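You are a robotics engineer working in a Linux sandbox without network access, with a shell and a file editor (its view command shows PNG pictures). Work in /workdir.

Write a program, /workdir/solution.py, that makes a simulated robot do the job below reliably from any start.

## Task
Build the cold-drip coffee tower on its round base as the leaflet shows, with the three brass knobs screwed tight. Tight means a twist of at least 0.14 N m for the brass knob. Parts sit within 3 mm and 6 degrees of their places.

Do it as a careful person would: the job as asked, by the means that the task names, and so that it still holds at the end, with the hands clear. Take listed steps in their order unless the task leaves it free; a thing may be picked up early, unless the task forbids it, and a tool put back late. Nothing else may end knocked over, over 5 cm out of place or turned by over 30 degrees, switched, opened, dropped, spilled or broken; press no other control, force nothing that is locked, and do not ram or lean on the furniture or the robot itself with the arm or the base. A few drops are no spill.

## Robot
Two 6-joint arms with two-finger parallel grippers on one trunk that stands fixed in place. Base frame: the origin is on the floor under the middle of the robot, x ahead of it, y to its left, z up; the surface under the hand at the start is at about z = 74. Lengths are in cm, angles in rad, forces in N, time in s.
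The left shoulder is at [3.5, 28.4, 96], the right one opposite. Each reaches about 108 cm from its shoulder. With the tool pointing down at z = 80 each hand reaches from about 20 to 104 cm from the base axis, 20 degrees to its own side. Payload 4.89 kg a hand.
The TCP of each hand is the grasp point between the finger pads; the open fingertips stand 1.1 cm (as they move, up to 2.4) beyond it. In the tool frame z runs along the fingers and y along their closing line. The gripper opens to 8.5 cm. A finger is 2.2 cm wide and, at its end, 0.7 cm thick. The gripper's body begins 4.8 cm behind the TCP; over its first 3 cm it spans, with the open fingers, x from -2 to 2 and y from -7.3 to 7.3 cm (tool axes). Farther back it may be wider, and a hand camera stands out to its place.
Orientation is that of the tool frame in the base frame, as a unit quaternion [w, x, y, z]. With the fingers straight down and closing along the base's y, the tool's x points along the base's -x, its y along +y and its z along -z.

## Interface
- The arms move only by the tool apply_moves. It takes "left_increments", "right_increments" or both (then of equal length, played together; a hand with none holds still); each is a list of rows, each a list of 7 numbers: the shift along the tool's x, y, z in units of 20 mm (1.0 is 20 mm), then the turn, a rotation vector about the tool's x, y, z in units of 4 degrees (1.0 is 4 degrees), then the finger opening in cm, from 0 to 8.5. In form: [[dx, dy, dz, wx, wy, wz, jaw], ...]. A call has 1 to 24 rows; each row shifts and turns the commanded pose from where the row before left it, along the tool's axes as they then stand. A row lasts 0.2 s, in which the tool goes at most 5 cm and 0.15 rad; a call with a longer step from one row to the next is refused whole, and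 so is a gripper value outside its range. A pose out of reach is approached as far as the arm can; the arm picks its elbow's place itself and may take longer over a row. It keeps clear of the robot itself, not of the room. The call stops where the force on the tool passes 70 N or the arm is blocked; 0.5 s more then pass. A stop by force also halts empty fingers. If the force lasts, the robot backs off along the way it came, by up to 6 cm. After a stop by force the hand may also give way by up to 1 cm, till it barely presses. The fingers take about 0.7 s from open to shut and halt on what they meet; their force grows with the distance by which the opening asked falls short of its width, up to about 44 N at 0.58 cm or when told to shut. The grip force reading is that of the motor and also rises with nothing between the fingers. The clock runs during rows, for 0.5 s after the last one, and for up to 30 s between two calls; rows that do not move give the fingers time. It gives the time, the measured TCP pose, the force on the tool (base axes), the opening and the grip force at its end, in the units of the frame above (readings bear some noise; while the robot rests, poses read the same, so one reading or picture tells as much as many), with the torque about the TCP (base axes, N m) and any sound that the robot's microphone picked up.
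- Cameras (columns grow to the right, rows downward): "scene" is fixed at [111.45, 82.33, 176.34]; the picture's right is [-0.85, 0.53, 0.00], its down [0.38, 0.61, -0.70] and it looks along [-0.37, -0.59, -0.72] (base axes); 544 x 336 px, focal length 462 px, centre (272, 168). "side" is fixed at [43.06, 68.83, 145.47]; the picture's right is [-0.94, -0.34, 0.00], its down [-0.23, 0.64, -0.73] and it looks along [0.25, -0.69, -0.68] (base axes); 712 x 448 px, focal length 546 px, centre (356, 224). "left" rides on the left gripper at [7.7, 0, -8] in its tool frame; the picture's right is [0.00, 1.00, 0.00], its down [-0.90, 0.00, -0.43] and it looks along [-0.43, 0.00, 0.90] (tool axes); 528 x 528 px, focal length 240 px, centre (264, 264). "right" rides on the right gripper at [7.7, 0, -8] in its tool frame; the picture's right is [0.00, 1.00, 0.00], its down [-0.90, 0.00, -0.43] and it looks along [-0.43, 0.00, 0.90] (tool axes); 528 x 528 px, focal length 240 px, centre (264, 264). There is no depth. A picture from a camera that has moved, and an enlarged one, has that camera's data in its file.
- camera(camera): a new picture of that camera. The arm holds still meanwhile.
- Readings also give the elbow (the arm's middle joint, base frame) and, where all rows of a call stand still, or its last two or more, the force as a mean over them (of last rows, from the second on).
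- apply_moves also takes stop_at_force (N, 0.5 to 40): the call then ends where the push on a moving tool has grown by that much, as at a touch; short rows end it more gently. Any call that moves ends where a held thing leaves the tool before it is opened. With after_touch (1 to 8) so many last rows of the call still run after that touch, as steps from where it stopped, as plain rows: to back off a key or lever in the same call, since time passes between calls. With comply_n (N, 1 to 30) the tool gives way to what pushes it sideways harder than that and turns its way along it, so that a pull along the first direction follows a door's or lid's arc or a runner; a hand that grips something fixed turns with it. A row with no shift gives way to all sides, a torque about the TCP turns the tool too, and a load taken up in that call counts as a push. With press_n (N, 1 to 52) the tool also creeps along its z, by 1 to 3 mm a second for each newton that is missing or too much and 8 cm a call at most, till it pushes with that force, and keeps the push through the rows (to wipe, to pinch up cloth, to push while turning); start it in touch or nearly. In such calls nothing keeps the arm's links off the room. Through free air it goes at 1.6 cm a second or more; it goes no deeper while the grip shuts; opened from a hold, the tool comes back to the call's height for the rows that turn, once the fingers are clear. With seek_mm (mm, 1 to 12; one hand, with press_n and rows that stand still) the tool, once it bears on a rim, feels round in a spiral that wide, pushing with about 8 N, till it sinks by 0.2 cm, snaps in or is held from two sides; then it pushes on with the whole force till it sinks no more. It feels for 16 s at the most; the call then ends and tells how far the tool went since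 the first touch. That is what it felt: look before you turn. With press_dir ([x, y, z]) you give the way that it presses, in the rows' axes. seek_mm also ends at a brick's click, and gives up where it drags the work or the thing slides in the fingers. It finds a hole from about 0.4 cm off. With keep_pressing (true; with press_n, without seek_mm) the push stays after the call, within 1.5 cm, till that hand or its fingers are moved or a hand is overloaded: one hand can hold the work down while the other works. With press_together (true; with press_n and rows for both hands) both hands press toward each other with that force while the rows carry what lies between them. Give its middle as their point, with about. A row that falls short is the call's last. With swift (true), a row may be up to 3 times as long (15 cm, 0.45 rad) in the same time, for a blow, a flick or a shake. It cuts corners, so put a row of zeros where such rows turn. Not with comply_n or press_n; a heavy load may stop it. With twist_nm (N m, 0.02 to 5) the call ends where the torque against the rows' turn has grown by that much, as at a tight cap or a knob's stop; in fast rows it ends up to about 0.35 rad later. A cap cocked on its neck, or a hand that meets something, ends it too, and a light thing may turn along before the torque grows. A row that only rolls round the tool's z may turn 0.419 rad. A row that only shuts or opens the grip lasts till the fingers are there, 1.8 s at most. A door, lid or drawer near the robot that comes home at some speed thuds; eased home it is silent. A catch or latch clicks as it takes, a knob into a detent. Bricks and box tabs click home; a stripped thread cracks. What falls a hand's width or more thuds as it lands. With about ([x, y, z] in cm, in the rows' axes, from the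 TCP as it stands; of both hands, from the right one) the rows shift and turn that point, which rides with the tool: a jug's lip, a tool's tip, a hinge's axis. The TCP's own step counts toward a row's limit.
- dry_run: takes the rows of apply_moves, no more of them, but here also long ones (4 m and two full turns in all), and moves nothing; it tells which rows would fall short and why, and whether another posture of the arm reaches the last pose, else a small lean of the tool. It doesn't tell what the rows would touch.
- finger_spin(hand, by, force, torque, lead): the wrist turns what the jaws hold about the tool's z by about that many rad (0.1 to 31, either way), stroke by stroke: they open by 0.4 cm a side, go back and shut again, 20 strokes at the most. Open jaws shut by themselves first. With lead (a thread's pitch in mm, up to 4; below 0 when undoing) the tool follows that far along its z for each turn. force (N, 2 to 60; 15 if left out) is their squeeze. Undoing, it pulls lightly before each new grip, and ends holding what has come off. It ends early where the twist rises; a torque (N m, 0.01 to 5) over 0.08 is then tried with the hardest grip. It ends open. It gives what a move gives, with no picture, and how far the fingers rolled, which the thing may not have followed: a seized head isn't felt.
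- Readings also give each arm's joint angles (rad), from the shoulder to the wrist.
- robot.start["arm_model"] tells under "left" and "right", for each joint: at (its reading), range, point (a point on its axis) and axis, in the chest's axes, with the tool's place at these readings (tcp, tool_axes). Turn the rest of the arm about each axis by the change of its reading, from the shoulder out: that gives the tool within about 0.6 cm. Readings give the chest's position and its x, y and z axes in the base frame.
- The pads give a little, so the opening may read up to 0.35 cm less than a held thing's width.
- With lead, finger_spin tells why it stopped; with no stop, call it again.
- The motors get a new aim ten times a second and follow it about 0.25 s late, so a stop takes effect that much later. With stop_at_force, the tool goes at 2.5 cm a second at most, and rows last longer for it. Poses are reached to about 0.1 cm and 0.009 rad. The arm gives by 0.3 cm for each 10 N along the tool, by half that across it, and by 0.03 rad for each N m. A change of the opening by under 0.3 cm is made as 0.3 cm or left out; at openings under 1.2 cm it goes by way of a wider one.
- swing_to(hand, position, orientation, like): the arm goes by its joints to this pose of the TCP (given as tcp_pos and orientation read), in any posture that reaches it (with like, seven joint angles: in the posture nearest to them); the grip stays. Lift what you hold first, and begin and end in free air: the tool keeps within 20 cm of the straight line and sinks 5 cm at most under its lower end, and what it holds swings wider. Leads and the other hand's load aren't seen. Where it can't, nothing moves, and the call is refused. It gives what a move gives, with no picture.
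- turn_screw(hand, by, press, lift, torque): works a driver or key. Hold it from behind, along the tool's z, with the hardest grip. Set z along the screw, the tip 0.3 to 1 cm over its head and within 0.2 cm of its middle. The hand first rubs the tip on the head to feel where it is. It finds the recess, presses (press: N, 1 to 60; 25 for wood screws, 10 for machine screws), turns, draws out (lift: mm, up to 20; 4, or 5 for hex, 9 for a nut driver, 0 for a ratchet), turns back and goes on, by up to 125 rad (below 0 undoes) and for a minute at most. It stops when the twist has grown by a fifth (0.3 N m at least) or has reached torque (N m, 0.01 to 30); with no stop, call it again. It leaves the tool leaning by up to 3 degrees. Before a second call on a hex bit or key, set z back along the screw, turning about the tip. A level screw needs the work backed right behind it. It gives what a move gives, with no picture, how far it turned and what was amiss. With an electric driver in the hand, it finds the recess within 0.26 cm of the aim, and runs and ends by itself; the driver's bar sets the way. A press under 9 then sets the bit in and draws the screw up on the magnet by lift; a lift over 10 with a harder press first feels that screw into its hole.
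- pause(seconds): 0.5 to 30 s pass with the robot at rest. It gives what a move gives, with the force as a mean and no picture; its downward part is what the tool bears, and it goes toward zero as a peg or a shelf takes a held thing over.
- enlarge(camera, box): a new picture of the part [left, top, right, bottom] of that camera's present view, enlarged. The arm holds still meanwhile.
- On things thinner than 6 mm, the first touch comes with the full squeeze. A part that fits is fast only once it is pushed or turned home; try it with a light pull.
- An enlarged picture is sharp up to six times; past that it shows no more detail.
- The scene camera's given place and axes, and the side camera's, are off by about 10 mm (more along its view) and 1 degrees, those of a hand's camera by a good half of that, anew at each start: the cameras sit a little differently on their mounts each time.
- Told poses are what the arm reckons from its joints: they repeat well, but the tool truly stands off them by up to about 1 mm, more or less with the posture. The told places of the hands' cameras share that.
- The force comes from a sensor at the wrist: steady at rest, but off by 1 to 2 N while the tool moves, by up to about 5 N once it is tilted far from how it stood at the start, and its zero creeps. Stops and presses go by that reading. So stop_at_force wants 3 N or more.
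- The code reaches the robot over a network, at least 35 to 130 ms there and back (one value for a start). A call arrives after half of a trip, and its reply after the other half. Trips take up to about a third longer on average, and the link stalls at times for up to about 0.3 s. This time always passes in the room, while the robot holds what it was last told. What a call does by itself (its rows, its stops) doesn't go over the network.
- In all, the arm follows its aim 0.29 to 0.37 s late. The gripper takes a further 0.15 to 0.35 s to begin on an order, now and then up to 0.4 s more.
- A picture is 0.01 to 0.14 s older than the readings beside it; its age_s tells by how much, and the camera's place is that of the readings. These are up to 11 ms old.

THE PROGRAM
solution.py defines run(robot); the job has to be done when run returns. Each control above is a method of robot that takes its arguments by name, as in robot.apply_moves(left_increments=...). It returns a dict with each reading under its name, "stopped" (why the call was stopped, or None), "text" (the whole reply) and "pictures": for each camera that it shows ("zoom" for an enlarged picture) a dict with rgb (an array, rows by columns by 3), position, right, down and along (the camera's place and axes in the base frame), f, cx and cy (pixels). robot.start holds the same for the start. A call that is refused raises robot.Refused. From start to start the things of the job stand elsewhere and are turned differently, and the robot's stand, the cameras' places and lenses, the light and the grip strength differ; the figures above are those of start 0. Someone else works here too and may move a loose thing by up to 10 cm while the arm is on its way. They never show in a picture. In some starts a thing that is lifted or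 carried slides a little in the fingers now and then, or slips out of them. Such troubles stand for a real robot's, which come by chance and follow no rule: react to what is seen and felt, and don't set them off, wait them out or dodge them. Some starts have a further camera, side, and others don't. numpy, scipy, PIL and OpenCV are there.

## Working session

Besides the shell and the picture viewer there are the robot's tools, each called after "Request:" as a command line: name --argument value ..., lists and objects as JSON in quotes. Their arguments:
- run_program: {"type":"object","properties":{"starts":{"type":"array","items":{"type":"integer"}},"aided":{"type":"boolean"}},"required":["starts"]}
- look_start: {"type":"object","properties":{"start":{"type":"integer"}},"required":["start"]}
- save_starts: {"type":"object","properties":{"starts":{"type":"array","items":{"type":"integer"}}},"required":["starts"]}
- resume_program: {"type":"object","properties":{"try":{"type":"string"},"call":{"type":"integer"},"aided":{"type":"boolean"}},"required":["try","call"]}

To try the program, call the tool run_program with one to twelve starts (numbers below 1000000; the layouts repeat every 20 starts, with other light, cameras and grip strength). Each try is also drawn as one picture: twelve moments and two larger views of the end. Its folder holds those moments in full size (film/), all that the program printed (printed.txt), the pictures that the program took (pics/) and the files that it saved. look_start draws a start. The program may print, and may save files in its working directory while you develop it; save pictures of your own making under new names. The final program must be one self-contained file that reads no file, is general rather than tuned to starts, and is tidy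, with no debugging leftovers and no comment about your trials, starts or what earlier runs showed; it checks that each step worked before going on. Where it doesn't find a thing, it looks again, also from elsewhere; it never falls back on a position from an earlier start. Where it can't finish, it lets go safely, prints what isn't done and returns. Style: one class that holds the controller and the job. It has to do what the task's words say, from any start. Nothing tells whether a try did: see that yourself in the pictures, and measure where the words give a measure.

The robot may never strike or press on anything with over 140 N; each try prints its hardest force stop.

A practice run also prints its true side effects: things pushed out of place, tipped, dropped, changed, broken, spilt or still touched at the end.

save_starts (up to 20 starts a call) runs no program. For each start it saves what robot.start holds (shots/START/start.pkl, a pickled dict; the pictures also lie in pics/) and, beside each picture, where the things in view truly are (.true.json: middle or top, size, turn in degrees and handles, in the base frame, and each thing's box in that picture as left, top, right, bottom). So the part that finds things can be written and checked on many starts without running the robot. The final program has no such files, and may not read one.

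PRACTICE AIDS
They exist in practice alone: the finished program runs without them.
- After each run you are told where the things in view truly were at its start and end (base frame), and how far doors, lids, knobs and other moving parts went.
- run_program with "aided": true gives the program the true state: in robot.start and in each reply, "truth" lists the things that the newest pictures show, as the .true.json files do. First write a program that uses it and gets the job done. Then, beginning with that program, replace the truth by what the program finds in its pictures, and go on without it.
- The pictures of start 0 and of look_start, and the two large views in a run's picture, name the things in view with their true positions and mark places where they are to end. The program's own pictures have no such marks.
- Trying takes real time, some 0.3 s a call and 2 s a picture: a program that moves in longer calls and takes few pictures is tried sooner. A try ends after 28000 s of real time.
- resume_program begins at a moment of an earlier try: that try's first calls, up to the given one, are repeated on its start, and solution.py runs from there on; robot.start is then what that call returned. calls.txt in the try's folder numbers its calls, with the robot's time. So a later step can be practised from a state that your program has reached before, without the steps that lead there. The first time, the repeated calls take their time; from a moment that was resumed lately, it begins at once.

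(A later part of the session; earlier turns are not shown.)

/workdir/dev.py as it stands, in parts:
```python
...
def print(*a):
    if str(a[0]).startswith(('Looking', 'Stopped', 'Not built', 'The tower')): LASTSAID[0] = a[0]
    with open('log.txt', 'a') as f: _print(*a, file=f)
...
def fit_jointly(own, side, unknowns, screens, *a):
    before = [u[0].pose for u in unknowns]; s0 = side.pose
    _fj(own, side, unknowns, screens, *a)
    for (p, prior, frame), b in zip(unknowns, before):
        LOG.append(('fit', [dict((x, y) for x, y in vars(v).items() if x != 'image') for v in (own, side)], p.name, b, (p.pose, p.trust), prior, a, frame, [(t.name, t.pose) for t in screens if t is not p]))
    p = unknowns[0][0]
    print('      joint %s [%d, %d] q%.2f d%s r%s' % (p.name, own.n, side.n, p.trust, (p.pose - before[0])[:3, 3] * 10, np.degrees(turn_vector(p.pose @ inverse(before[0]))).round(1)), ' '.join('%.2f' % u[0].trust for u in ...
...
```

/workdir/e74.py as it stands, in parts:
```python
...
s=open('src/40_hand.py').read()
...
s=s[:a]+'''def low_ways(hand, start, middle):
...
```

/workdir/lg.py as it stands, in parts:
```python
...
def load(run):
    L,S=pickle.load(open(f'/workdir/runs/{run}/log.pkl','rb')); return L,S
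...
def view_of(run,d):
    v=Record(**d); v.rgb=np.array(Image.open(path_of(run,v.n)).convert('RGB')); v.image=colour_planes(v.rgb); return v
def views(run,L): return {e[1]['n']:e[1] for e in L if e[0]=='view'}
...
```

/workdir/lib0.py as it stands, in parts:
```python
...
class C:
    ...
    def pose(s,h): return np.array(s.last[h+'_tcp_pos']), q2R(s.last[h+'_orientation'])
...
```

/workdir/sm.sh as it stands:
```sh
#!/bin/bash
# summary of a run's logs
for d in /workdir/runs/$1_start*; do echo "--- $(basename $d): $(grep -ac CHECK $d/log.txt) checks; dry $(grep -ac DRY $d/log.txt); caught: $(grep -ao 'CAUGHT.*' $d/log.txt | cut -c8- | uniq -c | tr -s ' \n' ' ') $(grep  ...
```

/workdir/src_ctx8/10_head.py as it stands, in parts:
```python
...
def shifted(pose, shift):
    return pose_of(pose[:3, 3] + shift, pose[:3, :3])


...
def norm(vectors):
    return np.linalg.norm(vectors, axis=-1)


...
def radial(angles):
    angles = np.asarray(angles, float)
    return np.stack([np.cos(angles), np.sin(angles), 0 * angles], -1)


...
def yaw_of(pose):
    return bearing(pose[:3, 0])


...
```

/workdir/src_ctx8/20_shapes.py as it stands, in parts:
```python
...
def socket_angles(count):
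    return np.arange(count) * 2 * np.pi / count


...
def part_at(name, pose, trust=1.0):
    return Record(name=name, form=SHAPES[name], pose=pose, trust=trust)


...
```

```bash
cd /workdir && cat src/30_vision.py | sed -n 1,330p
```

```text
# ---------------------------------------------------------------- seeing

CAMERA_PLACE = np.array([7.7, 0.0, -8.0])   # in the tool's frame
CAMERA_PITCH = 0.445                        # between its line of sight and the tool's z
CAMERA = pose_of(CAMERA_PLACE, turn(-Y * CAMERA_PITCH) @ turn(Z * np.pi / 2))
PICTURE_SIZE, FOCAL_LENGTH = 528, 240
ARM_TO_ARM = (0.15,) * 3 + (0.005,) * 3     # how far the two arms' reckonings may disagree
COLOUR_WEIGHTS = (1.0, 1.4, 1.4)
FAINT = 0.08                                # the step in a picture that counts as half an edge


def colour_planes(rgb):
    """Brightness, redness and yellowness, on log scales so that shade leaves the last two alone."""
    r, g, b = np.moveaxis(np.log(cv2.GaussianBlur(rgb.astype(np.float32), (0, 0), 0.8) + 12), -1, 0)
    return np.dstack([(r + g + b) / 3, r - g, g - b])


def project(view, points):
    local = carry(inverse(view.pose), points)
    return view.middle + view.f * local[..., :2] / np.maximum(local[..., 2:], 1e-3)


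def sample(view, points, image=None):
    """The colours at which a view shows points, and which of them lie in the picture."""
    pixels = (project(view, points) - 0.5).astype(np.float32)
    colours = cv2.remap(view.image if image is None else image, pixels.reshape(len(pixels), -1, 2), None,
                        cv2.INTER_LINEAR, borderMode=cv2.BORDER_REPLICATE)
    return colours.reshape(*pixels.shape[:-1], -1), ((pixels > 1) & (pixels < PICTURE_SIZE - 2)).all(-1)


def edge_field(colours):
    """The edges in a picture: their strength times the cosine and the sine of twice their direction."""
    dx, dy = (cv2.Sobel(colours, -1, *order, scale=0.25) * np.float32(COLOUR_WEIGHTS) for order in ((1, 0), (0, 1)))
    xx, yy, xy = (dx * dx).sum(2), (dy * dy).sum(2), (dx * dy).sum(2)
    return np.dstack([xx - yy, 2 * xy]) / (xx + yy + np.float32(FAINT ** 2))[..., None]


def edges_along(view, field, points, along):
    """How strongly the edges of a field run along the given directions at points (-1 to 1)."""
    run = project(view, points + 0.01 * along) - project(view, points)
    angles = 2 * np.arctan2(run[..., 0], -run[..., 1])
    edges, inside = sample(view, points, field)
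    return inside * (edges[..., 0] * np.cos(angles) + edges[..., 1] * np.sin(angles))


def behind_fingers(view, points):
    """Which points the camera's own gripper hides."""
    to_tool = inverse(view.tool)
    eye, local = carry(to_tool, view.pose[:3, 3]), carry(to_tool, points)
    hidden = np.zeros(local.shape[:-1], bool)
    for x in (2.0, 1.2, 0.4, -0.4, -1.2):
        share = (eye[0] - x) / np.maximum(eye[0] - local[..., 0], 1e-6)
        y, z = (np.abs(eye[1] + share * (local[..., 1] - eye[1])), eye[2] + share * (local[..., 2] - eye[2]))
        tip = tip_length(view.gap)
        pad = (x < 1.5) & (z < tip + 0.1) & (y > view.gap / 2 - 0.05) & (y < view.gap / 2 + 1.6)
        links = (z < tip - 3.2) & ((y > view.gap / 2 - 0.1 + 0.7 * np.minimum(z - tip + 4.5, 0)) | (z < -4.3))
        hidden |= (share < 1) & (pad | links)
    return hidden


def behind_other_arm(view, points):
    middles, radii = view.other_arm
    sights, middles = points - view.pose[:3, 3], middles[0] - view.pose[:3, 3]
    along = np.minimum(unit(sights) @ middles.T, norm(sights)[:, None])
    aside = norm(middles) ** 2 - 2 * along * (unit(sights) @ middles.T) + along ** 2
    return ((aside < (1.1 * radii + 0.25) ** 2) & (along > 0)).any(1)


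def seen_edges(view, form, pose, screens=()):
    """The edge points of a part that a view shows, with their directions along and across the edge."""
    eye = view.pose[:3, 3]
    points, along = outline(form, carry(inverse(pose), eye))
    points, along = carry(pose, points), along @ pose[:3, :3].T
    across = np.cross(unit(points - eye), along)
    keep = (norm(across) > 0.2) & ~behind_fingers(view, points) & ~behind_other_arm(view, points)
    for screen in screens:
        if norm(screen.pose[:3, 3] - pose[:3, 3]) < 30:
            lines = carry(inverse(screen.pose), sight_lines(points[keep], eye))
            within_glass = screen.form.glass & (norm(lines[:, 0, :2]) < screen.form.radius)
            keep[keep] = within_glass | (depth_in(screen.form, lines).max(1) < 0.03)
    return points[keep], along[keep], unit(across[keep])


def find_edges(view, points, along, across, reach):
    """For each model point, the offset of the best edge across it within reach, and its strength (0 to 1)."""
    pixel = norm(points - view.pose[:3, 3]).mean() / view.f
    reach = max(reach, 1.5 * pixel)
    step = max(0.6 * pixel, reach / 16)
    count = int(np.ceil(reach / step))
    offsets = np.arange(-count - 3, count + 4) * step
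    line = points[:, None] + offsets[:, None] * across[:, None]
    colours, inside = zip(*(sample(view, line + s * along[:, None]) for s in (-0.07, 0.0, 0.07)))
    profile = np.mean(colours, 0) * COLOUR_WEIGHTS
    steps = norm(profile[:, 4:] - profile[:, :-4])
    before, here, after = steps[:, :-2], steps[:, 1:-1], steps[:, 2:]
    strength = here ** 2 / (here ** 2 + FAINT ** 2) * ((here >= before) & (here > after))
    merit = np.sqrt(here) * strength * np.exp(-2 * (offsets[3:-3] / reach) ** 2)
    best = (np.arange(len(points)), merit.argmax(1))
    fine = 0.5 * (after - before)[best] / np.maximum((2 * here - before - after)[best], 1e-6)
    return offsets[3:-3][best[1]] + step * np.clip(fine, -0.5, 0.5), strength[best] * inside[1].all(1), inside[1].all(1)


def edge_equations(view, form, pose, reach, screens=()):
    """One view's evidence on a part's pose: edge points, directions across, offsets and weights."""
    points, along, across = seen_edges(view, form, pose, screens)
    if len(points):
        offset, strength, inside = find_edges(view, points, along, across, reach)
        return points[inside], across[inside], offset[inside], strength[inside]
    return points, across, np.zeros(0), np.zeros(0)


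def robust_step(rows, offsets, weights, scale, prior, drift):
    """Least squares that discounts outliers; drift is how far the unknowns have left their priors."""
    step = np.zeros(rows.shape[1])
    stiffness = 1 / np.square(prior)
    for width in (2.0, 1.2, 0.8, 0.8):
        w = weights / (1 + ((offsets - rows @ step) / (width * scale)) ** 2) ** 2 / (9 * scale ** 2)
        step = np.linalg.solve((rows.T * w) @ rows + np.diag(stiffness), (rows.T * w) @ offsets - stiffness * drift)
    return step


def nudged(pose, step, frame):
    """A pose after a shift and a turn, both given in the axes and about the origin of a frame."""
    pose = frame @ pose_of(step[:3], turn(step[3:6])) @ inverse(frame) @ pose
    return pose_of(pose[:3, 3], turn(turn_vector(pose)))


def motion_rows(points, across, frame):
    """How far edge points move across their edges for a small shift and turn in a frame."""
    return np.hstack([across @ frame[:3, :3], np.cross(points - frame[:3, 3], across) @ frame[:3, :3]])


def fit(views, form, pose, prior, reaches=(0.6, 0.4, 0.25, 0.15, 0.1, 0.1), frame=None, screens=()):
    """Fits a part's pose to the edges in views; returns it with the share of its edges that were found.

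    prior holds how far it may be off in shift and turn, along the axes of frame.
    """
    drift, quality = np.zeros(6), 0.0
    for reach in reaches if views else ():
        about = pose_of(carry(pose, form.height / 2 * Z)) if frame is None else frame
        found = [edge_equations(view, form, pose, reach, screens) for view in views]
        points, across, offsets, weights = (np.concatenate(column) for column in zip(*found))
        if len(points) < 12:
            return pose, 0.0
        rows = motion_rows(points, across, about)
        step = robust_step(rows, offsets, weights, 0.4 * reach, np.asarray(prior), drift)
        pose, drift = nudged(pose, step, about), drift + step
        quality = np.mean(weights * (np.abs(offsets - rows @ step) < 0.07))
    return pose, quality


def best_fit(fits):
    return max(fits, key=lambda result: result[1])


def fit_shelf(views, form, pose, screens):
    """Fits a shelf, again and again from poses turned a little each way, as its edges are easily mixed up."""
    fits = [fit(views, form, pose, PROPPED, screens=screens)]
    for _ in range(5):
        pose, quality = best_fit(fits)
        if quality < 0.88:
            fits += [fit(views, form, pose @ pose_of(axes=turn(nudge)), PROPPED, screens=screens)
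                     for nudge in ball_round(0, 0.08)]
    return pose, quality


def fit_jointly(own, side, unknowns, screens, reaches=(0.4, 0.3, 0.2, 0.15, 0.1)):
    """Fits parts to two views at once, and with them how far the side view's arm is off from the other.

    Each unknown is a part, a prior and the frame of that prior. The parts' poses and trusts are updated.
    """
    parts, priors, frames = zip(*unknowns)
    priors, frames = np.concatenate([*priors, ARM_TO_ARM]), [*frames, pose_of(own.tool[:3, 3])]
    drift = np.zeros(len(priors))
    for reach in reaches:
        found = []
        for (index, part), view in product(enumerate(parts), (own, side)):
            points, across, offsets, weights = edge_equations(view, part.form, part.pose, reach, without(screens, part))
            rows = np.zeros((len(points), len(frames), 6))
            rows[:, index] = motion_rows(points, across, frames[index])
            rows[:, -1] = -motion_rows(points, across, frames[-1]) * (view is side)
            found.append((rows.reshape(-1, len(priors)), offsets, weights, np.full(len(points), index)))
        rows, offsets, weights, owners = (np.concatenate(column) for column in zip(*found))
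        step = robust_step(rows, offsets, weights, 0.4 * reach, priors, drift)
        for thing, frame, nudge in zip([*parts, side], frames, step.reshape(-1, 6)):
            thing.pose = nudged(thing.pose, nudge, frame)
        drift += step
    matched = weights * (np.abs(offsets - rows @ step) < 0.07)
    for index, part in enumerate(parts):
        part.trust = matched[owners == index].sum() / max(np.sum(owners == index), 12)


def slid_poses(views, part, pads, screens, count):
    """The poses to which a part has most likely slid and swung between the pads of a gripper."""
    slides = np.array([(x, 0, z) for x, z in product(np.arange(-1.5, 1.51, 0.1), repeat=2)]) @ pads[:3, :3].T
    slides = slides[slides[:, 2] < 0.45]
    swings = np.arange(-0.4, 0.4, 0.12 / max(part.form.height, 2 * part.form.radius))
    moves = [pads @ pose_of(axes=turn(Y * swing)) @ inverse(pads) for swing in swings]
    scores = np.zeros((len(moves), len(slides)))
    for view in views:
        points, along, _ = seen_edges(view, part.form, part.pose, screens)
        points, along = points[::len(points) // 120 + 1], along[::len(points) // 120 + 1]
        field = cv2.GaussianBlur(edge_field(view.image), (0, 0), 0.05 * view.f / norm((pads - view.pose)[:3, 3]))
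        for score, move in zip(scores, moves if len(points) else ()):
            score += edges_along(view, field, carry(move, points) + slides[:, None], along @ move[:3, :3].T).mean(1)
    poses, probe = [], part.form.edges[::len(part.form.edges) // 12, :3]
    for index in np.argsort(-scores, axis=None)[:3000]:
        pose = shifted(moves[index // len(slides)] @ part.pose, slides[index % len(slides)])
        if len(poses) < count and all(norm(carry(pose, probe) - carry(other, probe)).max() > 0.45 for other in poses):
            poses.append(pose)
    return poses


def own_share(views, part, others, screens):
    """How well views show those edges of a part that none of others has (0 to 1)."""
    found = []
    for view in views:
        points, along, across = seen_edges(view, part.form, part.pose, screens)
        taken = [carry(other.pose, outline(other.form, carry(inverse(other.pose), view.pose[:3, 3]))[0])
                 for other in others if gap_between(part, other) < 1.5]
        own = cdist(points, np.vstack([np.empty((0, 3)), *taken])).min(1, initial=1.0) > 0.25
        if own.any():
            offsets, strength, inside = find_edges(view, points[own], along[own], across[own], 0.1)
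            spots = points[own] + offsets[:, None] * across[own]
            aligned = edges_along(view, unit(edge_field(view.image)), spots[None], along[own])[0] > 0.87
            found.extend((strength * aligned * (np.abs(offsets) < 0.07))[inside])
    return sum(found) / (len(found) + 5)


def best_matched(views, form, poses, screens):
    """The first of poses, unless the edges in views clearly speak for another."""
    merits = np.array([1 - 0.7 * norm(turn_vector(pose @ inverse(poses[0]))) for pose in poses])
    for view in views:
        found = [edge_equations(view, form, pose, 0.1, screens)[2:] for pose in poses]
        least = max(len(found[0][0]), 12)
        merits *= [weights @ (np.abs(offsets) < 0.07) / max(len(offsets), least) for offsets, weights in found]
    return poses[merits.argmax() if merits.max() > 1.1 * merits[0] else 0]


# ---------------------------------------------------------------- finding

TABLE = 74.0
CELL = 0.25
ON_TABLE = (1, 1, 1e-3, 1e-4, 1e-4, 1e-4)       # priors for fit
TURNED_ON_TABLE = (1, 1, 1e-3, 1e-4, 1e-4, 0.2)
PROPPED = (1, 1, 1, 0.15, 0.15, 0.2)


def table_tint(views, grid):
    """The colour that most of the table top has in a camera's views."""
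    samples = [sample(view, grid + TABLE * Z) for view in views]
    return np.median(np.vstack([colours[inside] for colours, inside in samples]), 0)


def level_grid(middle, half_sizes):
    xs, ys = (np.arange(m - h, m + h, CELL) for m, h in zip(middle, half_sizes))
    return np.dstack(np.broadcast_arrays(xs[:, None], ys[None], 0.0))


def plan_view(view, grid, z):
    """A view redrawn on a level plane, less the table's colour, and where it shows that plane."""
    colours, inside = sample(view, grid + z * Z)
    inside[inside] = ~behind_fingers(view, grid[inside] + z * Z)
    return colours - view.table.astype(np.float32), inside.astype(np.float32)


def ring_kernel(inner, outer):
    size = int(outer / CELL) + 2
    a, b = np.mgrid[-size:size + 1, -size:size + 1] * CELL
    r = np.hypot(a, b)
    kernel = np.clip((outer - r) / CELL + 0.5, 0, 1) * np.clip((r - inner) / CELL + 0.5 + (inner <= 0), 0, 1)
    return (kernel / kernel.sum()).astype(np.float32), np.arctan2(a, b)


def ring_mean(image, inner, outer):
    return cv2.filter2D(image, -1, ring_kernel(inner, outer)[0], borderType=cv2.BORDER_CONSTANT)


def roundness(colours, inside, radius, slack):
    """How well the edges of a plan view follow a circle about each of its cells."""
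    kernel, angle = ring_kernel(radius - slack, radius + slack)
    return sum(cv2.filter2D(field * inside, -1, (kernel * wave).astype(np.float32), borderType=cv2.BORDER_CONSTANT)
               for field, wave in zip(cv2.split(edge_field(colours)), (np.cos(2 * angle), np.sin(2 * angle))))


def face_of(form):
    """The ring (inner radius, outer radius, z) on which a standing part shows its own colour."""
    if form.glass:
        return 1.0, 0.8 * form.rounds[0][0], form.height / 2
    if form.dome:
        return 0.0, 0.8 * form.radius, form.height - form.dome
    return max([bore[0] + 0.1 for bore in form.bores], default=0.0), form.radius - 0.15, form.height


def likeness(form, colour):
    """How much a colour, taken relative to the table's, is that of a part (0 to 1)."""
    size = norm(form.tint[1:])
    along = colour[..., 1:] @ form.tint[1:] / size
    aside = colour[..., 1:] @ np.array([-form.tint[2], form.tint[1]]) / size
    miss = ((colour[..., 0] - form.tint[0]) / 0.6) ** 2 + ((along - size) / (0.03 + 0.45 * size)) ** 2
    return np.exp(-0.5 * (miss + (aside / (0.05 + 0.25 * size)) ** 2))


def peaks(score, grid, count, apart):
    score, places = score.copy(), []
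    for _ in range(count):
        cell = np.unravel_index(score.argmax(), score.shape)
        if score[cell] <= 0.02:
            break
        places.append(grid[cell])
        score[norm(grid - grid[cell]) < apart] = 0
    return places


def likely_places(views, form, grid, foot, count):
    """Where a round part may stand with its foot at a height, the likeliest place first."""
    inner, outer, face_z = face_of(form)
    radius, _, rim_z = max(form.rounds, key=lambda piece: piece[2])
    total, seen = 0.0, 0.0
    for view in views:
        colours, inside = plan_view(view, grid, foot + rim_z)
        if inside.any():
            edge = roundness(colours, inside, radius, 0.12 + 0.03 * radius)
            share = ring_mean(inside, 0, radius + 0.3)
            if face_z != rim_z:
                colours, inside = plan_view(view, grid, foot + face_z)
            tint = ring_mean(colours * inside[..., None], inner, outer)
            tint /= ring_mean(inside, inner, outer)[..., None] + 1e-3
            total = total + share ** 2 * np.maximum(edge, 0) * (0.15 + likeness(form, tint))
```

```bash
cd /workdir && python3 lg.py 029_start419 127 128 147 148 155 156; ls runs/029_start419 | head; ls runs/029_start419/film | head -20
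```

```text
calls.txt
film
film.png
log.pkl
log.txt
pics
printed.txt
solution.py
00_0s.png
01_16s.png
02_43s.png
03_72s.png
04_95s.png
05_116s.png
06_146s.png
07_173s.png
08_204s.png
09_242s.png
10_299s.png
11_342s.png
```

View /workdir/v/a.png

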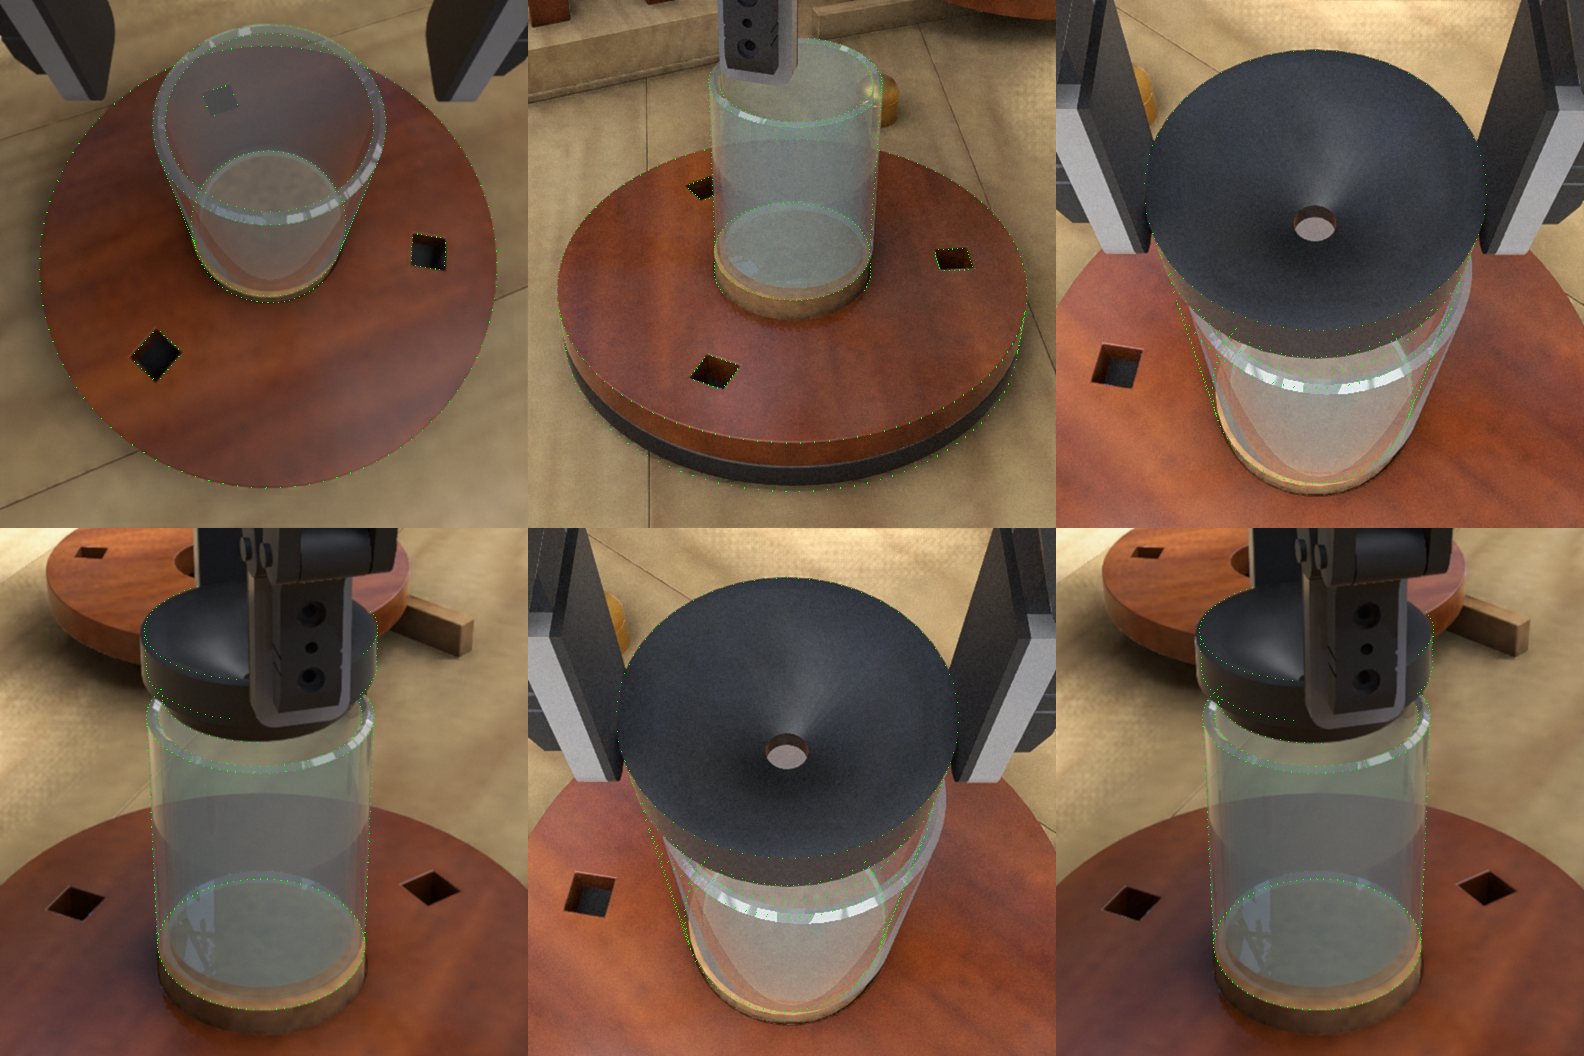

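```bash
cd /workdir && cat > t110.py <<'E'
from off import *
import sys,time
def sights(run):
    L,S=load(run); seen=set()
    for i,e in enumerate(L):
        if e[0]=='fit' and len(e[1])==2 and e[5] is not None and e[7] is not None:
            k=(e[1][0]['n'],e[1][1]['n'])
            if k in seen: continue
            seen.add(k); yield k,e,L
for run in sys.argv[1:]:
  for k,e,L in sights(run):
    if 'post' in e[2]: continue
    V=views(run,L); own,side=[view_of(run,V[n]) for n in k]
    res=[]; t=time.time()
    for nudge in [0*Z,*(0.3*radial(socket_angles(4)+yaw_of(own.tool)))]:
        p=part_at(e[2],shifted(e[3],nudge)); s=Record(**vars(side)); s.pose=shifted(side.pose,nudge)
        scr=[part_at(*x) for x in e[8]]
        fit_jointly(own,s,[(p,e[5],p.pose)],scr)
        res.append((p.trust,p.pose[:3,3],s.pose[:3,3]))
    b=max(res,key=lambda r:r[0])
    if norm(b[1]-res[0][1])>0.08: print(run,k,e[2],'%.2f -> %.2f'%(res[0][0],b[0]),(b[1]-res[0][1]).round(2),'t%.1f'%(time.time()-t),flush=True)
E
python3 t110.py 029_start419 029_start411 029_start425 029_start418 | head -70
```

```text
029_start419 (144, 145) carafe 0.68 -> 0.79 [-0.   -0.28 -0.01] t0.4
029_start419 (147, 148) carafe 0.67 -> 0.79 [ 0.   -0.26 -0.01] t0.4
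029_start419 (155, 156) carafe 0.69 -> 0.79 [-0.01 -0.28 -0.02] t0.4
029_start419 (163, 164) carafe 0.69 -> 0.78 [-0.01 -0.28 -0.02] t0.4
029_start419 (171, 172) carafe 0.68 -> 0.80 [-0.   -0.29 -0.03] t0.4
029_start419 (179, 180) carafe 0.68 -> 0.78 [ 0.01 -0.27 -0.03] t0.4
029_start419 (187, 188) carafe 0.69 -> 0.78 [ 0.   -0.29 -0.02] t0.4
029_start419 (195, 196) carafe 0.68 -> 0.79 [-0.01 -0.29 -0.02] t0.4
029_start419 (203, 204) carafe 0.69 -> 0.79 [ 0.02 -0.27 -0.02] t0.3
029_start419 (211, 212) carafe 0.69 -> 0.79 [ 0.01 -0.28 -0.02] t0.3
029_start419 (216, 217) carafe 0.70 -> 0.78 [ 0.02 -0.28 -0.02] t0.4
029_start419 (224, 225) carafe 0.69 -> 0.77 [ 0.02 -0.29 -0.03] t0.4
029_start419 (232, 233) carafe 0.66 -> 0.75 [ 0.01 -0.28 -0.03] t0.4
029_start419 (240, 241) carafe 0.65 -> 0.75 [ 0.01 -0.29 -0.03] t0.4
029_start419 (248, 249) carafe 0.64 -> 0.72 [-0.01 -0.3  -0.04] t0.4
029_start419 (253, 254) carafe 0.61 -> 0.70 [-0.02 -0.3  -0.03] t0.4
029_start419 (260, 261) carafe 0.63 -> 0.72 [ 0.01 -0.29 -0.02] t0.4
029_start419 (265, 266) carafe 0.63 -> 0.71 [ 0.03 -0.3  -0.02] t0.4
029_start411 (213, 214) carafe 0.73 -> 0.74 [-0.08  0.04 -0.02] t0.4
029_start411 (226, 227) carafe 0.74 -> 0.79 [-0.12  0.09  0.  ] t0.4
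029_start411 (543, 544) brew cylinder 0.79 -> 0.80 [-0.05 -0.12  0.06] t1.3
029_start411 (551, 552) middle shelf 0.89 -> 0.90 [-0.02 -0.07  0.05] t1.3
029_start411 (829, 830) flask 0.49 -> 0.65 [ 0.09 -0.3   0.03] t3.5
029_start411 (832, 833) flask 0.50 -> 0.64 [ 0.03 -0.32  0.01] t3.3
029_start411 (838, 839) flask 0.49 -> 0.64 [-0.01 -0.29  0.02] t3.3
029_start411 (841, 842) flask 0.50 -> 0.64 [-0.06 -0.3   0.01] t3.3
029_start411 (847, 848) flask 0.50 -> 0.64 [-0.05 -0.29  0.05] t3.2
029_start411 (852, 853) flask 0.49 -> 0.65 [-0.06 -0.29  0.02] t3.2
029_start411 (879, 880) top shelf 0.81 -> 0.82 [-0.02 -0.08  0.06] t2.0
029_start425 (217, 218) carafe 0.75 -> 0.80 [-0.04 -0.1   0.08] t0.6
029_start425 (441, 442) basket 0.74 -> 0.74 [-0.04 -0.14  0.07] t1.3
029_start425 (895, 896) flask 0.63 -> 0.66 [ 0.03  0.11 -0.08] t3.1
029_start418 (214, 215) carafe 0.71 -> 0.77 [-0.02 -0.1   0.08] t0.6
029_start418 (431, 432) brew cylinder 0.74 -> 0.75 [ 0.02  0.11 -0.07] t1.6
029_start418 (742, 743) flask 0.55 -> 0.56 [-0.03 -0.11  0.08] t3.1
029_start418 (744, 745) flask 0.55 -> 0.62 [ 0.07  0.25 -0.02] t3.1
```

```bash
cd /workdir && ./sm.sh 029 3 | cut -c1-220; ./sm.sh 027 0 | cut -c1-200;  ./sm.sh 026 0 | cut -c1-200
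```

```text
--- 029_start409: 1 checks; dry 1; caught:  calls 535 real 1647 s cpu 408
Looking again: the carafe slipped out of the fingers.
Looking again: the carafe did not stay where it was put.
Stopped: the carafe is nowhere to be seen.
--- 029_start411: 20 checks; dry 0; caught:  2 long post 1 brew cylinder 4 flask lid  calls 888 real 3058 s cpu 159
Looking again: the funnel is not where it was.
--- 029_start417: 20 checks; dry 0; caught:  1 knob  calls 986 real 3234 s cpu 200
Looking again: the short post slipped out of the fingers.
Looking again: the knob slipped out of the fingers.
Looking again: the flask is not where it was.
--- 029_start418: 20 checks; dry 0; caught:  1 flask lid  calls 749 real 2810 s cpu 132
--- 029_start419: 2 checks; dry 0; caught:  17 funnel  calls 270 real 625 s cpu 39
ended: too many catches
--- 029_start420: 18 checks; dry 0; caught:  calls 1224 real 5265 s cpu 1431
Looking again: the knob slipped out of the fingers.
Looking again: the valve stem is not where it was.
Stopped: the valve stem is nowhere to be seen.
--- 029_start421: 6 checks; dry 5; caught:  calls 2293 real 9941 s cpu 4496
Looking again: the fingers did not get hold of the long post.
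Looking again: the long post is not where it was.
Looking again: the fingers did not get hold of the long post.
--- 029_start422: 20 checks; dry 0; caught:  calls 1062 real 3272 s cpu 232
Looking again: the knob slipped out of the fingers.
Looking again: the shower disk slipped out of the fingers.
Looking again: the valve stem slipped out of the fingers.
--- 029_start423: 20 checks; dry 0; caught:  calls 760 real 2857 s cpu 128
--- 029_start424: 20 checks; dry 0; caught:  calls 844 real 3136 s cpu 145
Looking again: the funnel is not where it was.
--- 029_start425: 20 checks; dry 0; caught:  1 brew cylinder 1 knob  calls 900 real 2899 s cpu 149
Looking again: the knob is not where it was.
Looking again: the knob slipped out of the fingers.
--- 029_start426: 20 checks; dry 0; caught:  1 long post  calls 780 real 2597 s cpu 127
--- 027_start406: 20 checks; dry 0; caught:  1 knob  calls 665 real 2971 s cpu 133
--- 027_start407: 20 checks; dry 0; caught:  calls 745 real 4726 s cpu 159
--- 027_start408: 20 checks; dry 0; caught:  1 flask  calls 1010 real 4447 s cpu 275
--- 027_start409: 13 checks; dry 0; caught:  17 top shelf  calls 643 real 2336 s cpu 240
--- 027_start410: 20 checks; dry 0; caught:  4 flask lid  calls 685 real 3054 s cpu 142
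--- 027_start411: 3 checks; dry 0; caught:  17 long post  calls 447 real 1366 s cpu 62
--- 027_start412: 20 checks; dry 0; caught:  calls 678 real 2910 s cpu 156
--- 027_start413: 20 checks; dry 0; caught:  calls 647 real 3078 s cpu 131
--- 027_start414: 13 checks; dry 0; caught:  calls 578 real 1975 s cpu 270
--- 027_start415: 20 checks; dry 0; caught:  1 flask  calls 717 real 3040 s cpu 155
--- 027_start416: 20 checks; dry 0; caught:  calls 687 real 3250 s cpu 133
--- 027_start417: 7 checks; dry 0; caught:  calls 697 real 6318 s cpu 3403
--- 026_start400: 20 checks; dry 0; caught:  1 flask 1 flask lid  calls 747 real 3445 s cpu 166
--- 026_start401: 20 checks; dry 0; caught:  3 top shelf 1 flask lid  calls 840 real 3254 s cpu 167
--- 026_start402: 20 checks; dry 0; caught:  calls 767 real 2930 s cpu 139
--- 026_start403: 20 checks; dry 0; caught:  calls 690 real 2707 s cpu 130
--- 026_start404: 20 checks; dry 0; caught:  1 brew cylinder 1 knob 1 flask  calls 702 real 2899 s cpu 148
--- 026_start405: 20 checks; dry 0; caught:  12 carafe 1 brew cylinder 1 flask  calls 804 real 2965 s cpu 196
```

```bash
cd /workdir && grep -an "^==\|^Looking\|CHECK\|identify\|NEAR\|SEARCH\|RELOC" runs/029_start421/log.txt | cut -c1-210 | head -50
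```

```text
3:identify [5, 8, 11, 14, 17, 20] funne[ 45.3 -11.3]0.69 flask[ 46.2 -46. ]0.60 top s[ 75.1 -30.1]0.59 showe[ 62.3 -41. ]0.53 middl[76.1 26. ]0.51 caraf[51.8 -2.9]0.43 brew [ 52.3 -25. ]0.41 baske[ 42.9 -23.6]0
4:identify [54, 58, 62] knob[68.2 12.6]0.79 MISSING ['long post', 'long post', 'long post', 'short post', 'short post', 'short post', 'knob', 'knob', 'valve stem'] knob[64. 20.]0.14 knob[66. 20.]0.09
5:identify [70, 74, 78] knob[77.7 -6. ]0.70 knob[83.8 -5.2]0.69 MISSING ['long post', 'long post', 'long post', 'short post', 'short post', 'short post', 'valve stem'] 
6:identify [83, 86, 89, 92, 95, 98]  MISSING [] 
7:  RELOCATE at 98 knob mid[83.8 -5.2 75.2] axis[0. 0. 1.] q0.69
8:== knob #100 t143 cpu21 left grade 16.4 pick [83.8 -5.2 76.7] lean [-0. -0.] yaw -20 goal [85.2 47.  74.3] axis [0. 0. 1.] lean [0. 0.] yaw 60
13:  NEAR [85.2 47.  74.3] [122, 126, 130] knob mid[85.3 47.  75.2] axis[-0.  0.  1.] q0.91 cpu 3
14:  RELOCATE at 130 knob mid[77.7 -6.  75.2] axis[0. 0. 1.] q0.70
15:== knob #133 t196 cpu25 right grade 16.7 pick [77.7 -6.  76.7] lean [-0.  0.] yaw -20 goal [ 57.  -51.3  74.3] axis [0. 0. 1.] lean [0. 0.] yaw -60
20:  NEAR [ 57.  -51.3  74.3] [159, 163, 167] knob mid[ 57.1 -51.3  75.2] axis[ 0. -0.  1.] q0.74 cpu 3
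21:== coaster #169 t249 cpu28 left grade 16.3 pick [83.5  5.8 76.4] lean [-0.  0.] yaw -20 goal [66.4 -1.9 76. ] axis [0. 0. 1.] lean [0. 0.] yaw -13
36:   CHECK coaster q0.91 mm[-0.12 -0.    0.58] lean 0.0 
37:== carafe #194 t278 cpu30 left grade 17.4 pick [51.8 -2.9 80.6] lean [ 0. -0.] yaw -40 goal [66.4 -1.8 77.2] axis [-0.  0.  1.] lean [-0. -0.] yaw -13
52:   CHECK carafe q0.76 mm[0.14 0.49 0.52] lean 0.0 
53:== funnel #219 t306 cpu32 left grade 16.4 pick [ 45.3 -11.3  76.9] lean [0. 0.] yaw -40 goal [66.3 -1.8 83.7] axis [0. 0. 1.] lean [0. 0.] yaw -13
69:   CHECK funnel q0.70 mm[0.23 0.04 0.22] lean 0.0 
70:== long post #246 t338 cpu33 left grade 16.1 pick [56.6 27.2 89. ] lean [0. 0.] yaw -12 goal [64.6  4.1 75.3] axis [-0.  0.  1.] lean [ 0. -0.] yaw -73
74:Looking again: the fingers did not get hold of the long post.
83:  SEARCH [269, 272, 275, 278, 281, 284] ['long post']
84:  NEAR [55.  25.7 74. ] [290, 294, 298] long post mid[55.3 21.5 83.3] axis[0.   0.01 1.  ] q0.46 cpu 20
85:  NEAR [64.5 20.  74. ] [303, 307, 311] long post mid[61.1 20.2 83.1] axis[0.   0.01 1.  ] q0.49 cpu 21
86:  NEAR [ 87.2 -59.3  74. ] [319, 323, 327] long post mid[ 85.3 -60.6  80.5] axis[-0.18  0.5   0.85] q0.11 cpu 18
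87:  NEAR [66.4 -1.9 76.3] [331, 335, 339] long post mid[70.6 -0.2 82.1] axis[-0.09 -0.67  0.74] q0.16 cpu 68
88:  NEAR [ 75.3 -30.1  76.6] [344, 348, 352] long post mid[ 73.5 -29.   78.2] axis[ 0.14 -0.99  0.  ] q0.11 cpu 64
89:  NEAR [76.2 26.  77.1] [358, 362, 366] long post mid[79.  24.6 83.6] axis[-0.55 -0.17  0.82] q0.19 cpu 73
90:== long post #368 t627 cpu297 left grade 16.1 pick [68.3 24.7 89. ] lean [0. 0.] yaw -12 goal [64.6  4.  75.2] axis [-0.  0.  1.] lean [ 0. -0.] yaw -74
92:Looking again: the long post is not where it was.
101:  SEARCH [385, 388, 391, 394, 397, 400] ['long post']
102:  NEAR [55.  25.7 74. ] [406, 410, 414] long post mid[55.3 21.2 82.1] axis[-0.05 -0.09  0.99] q0.25 cpu 19
103:  NEAR [ 87.2 -59.   74. ] [422, 426, 430] long post mid[ 84.6 -60.7  80.5] axis[-0.1   0.54  0.84] q0.10 cpu 17
104:  NEAR [88.  -4.3 74. ] [434, 438, 442] long post mid[87.2 -8.5 80.4] axis[-0.55  0.14  0.83] q0.18 cpu 18
105:  NEAR [66.4 -1.9 76.3] [447, 451, 455] long post mid[70.5 -0.6 82.4] axis[-0.09 -0.61  0.79] q0.17 cpu 68
106:  NEAR [ 75.3 -30.1  76.6] [460, 464, 468] long post mid[ 76.6 -29.7  82.8] axis[-0.5  -0.35  0.79] q0.14 cpu 70
107:  NEAR [76.2 26.  77.1] [474, 478, 482] long post mid[78.4 26.3 82.7] axis[-0.64  0.11  0.76] q0.19 cpu 73
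108:  SEARCH [487, 490, 493, 496, 499, 502] ['long post']
109:  NEAR [54.8 26.  74. ] [508, 512, 516] long post mid[55.2 21.4 83.1] axis[-0.01 -0.01  1.  ] q0.39 cpu 20
110:  NEAR [ 87.2 -59.3  74. ] [524, 528, 532] long post mid[ 84.4 -60.8  80.5] axis[-0.09  0.53  0.84] q0.09 cpu 16
111:  NEAR [74.2 10.  74. ] [538, 542, 546] long post mid[73.1  6.7 82.5] axis[-0.14  0.78  0.61] q0.14 cpu 20
112:  NEAR [66.4 -1.9 76.3] [554, 558, 562] long post mid[70.5 -0.5 82.3] axis[-0.09 -0.62  0.78] q0.17 cpu 77
113:  NEAR [ 75.3 -30.1  76.6] [567, 571, 575] long post mid[ 73.6 -29.1  78.2] axis[-0.15  0.99  0.  ] q0.12 cpu 83
114:  NEAR [76.2 26.  77.1] [581, 585, 589] long post mid[78.1 26.4 82.8] axis[-0.54 -0.35  0.76] q0.18 cpu 88
115:== long post #591 t1177 cpu868 left grade 16.5 pick [55.2 21.4 88.9] lean [ 1. -1.] yaw -14 goal [64.6  4.  75.2] axis [-0.  0.  1.] lean [ 0. -0.] yaw -74
119:Looking again: the fingers did not get hold of the long post.
128:  SEARCH [614, 617, 620, 623, 626, 629] ['long post']
129:  NEAR [55.  25.7 74. ] [635, 639, 643] long post mid[55.3 21.5 83.2] axis[0. 0. 1.] q0.46 cpu 23
130:  NEAR [ 87.2 -59.3  74. ] [651, 655, 659] long post mid[ 84.8 -60.8  80.4] axis[-0.13  0.53  0.84] q0.09 cpu 20
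131:  NEAR [78.5 60.5 74. ] [665, 669, 673] long post mid[84.3 66.4 75.3] axis[-0.97  0.22  0.02] q0.31 cpu 21
132:  NEAR [66.4 -1.9 76.3] [681, 685, 689] long post mid[71.3 -0.5 83. ] axis[-0.4   0.05  0.92] q0.16 cpu 85
133:  NEAR [ 75.3 -30.1  76.6] [694, 698, 702] long post mid[ 76.6 -29.7  82.8] axis[-0.51 -0.34  0.79] q0.15 cpu 78
134:  NEAR [76.2 26.  77.1] [708, 712, 716] long post mid[78.1 26.1 83.1] axis[-0.65 -0.12  0.75] q0.18 cpu 88
```

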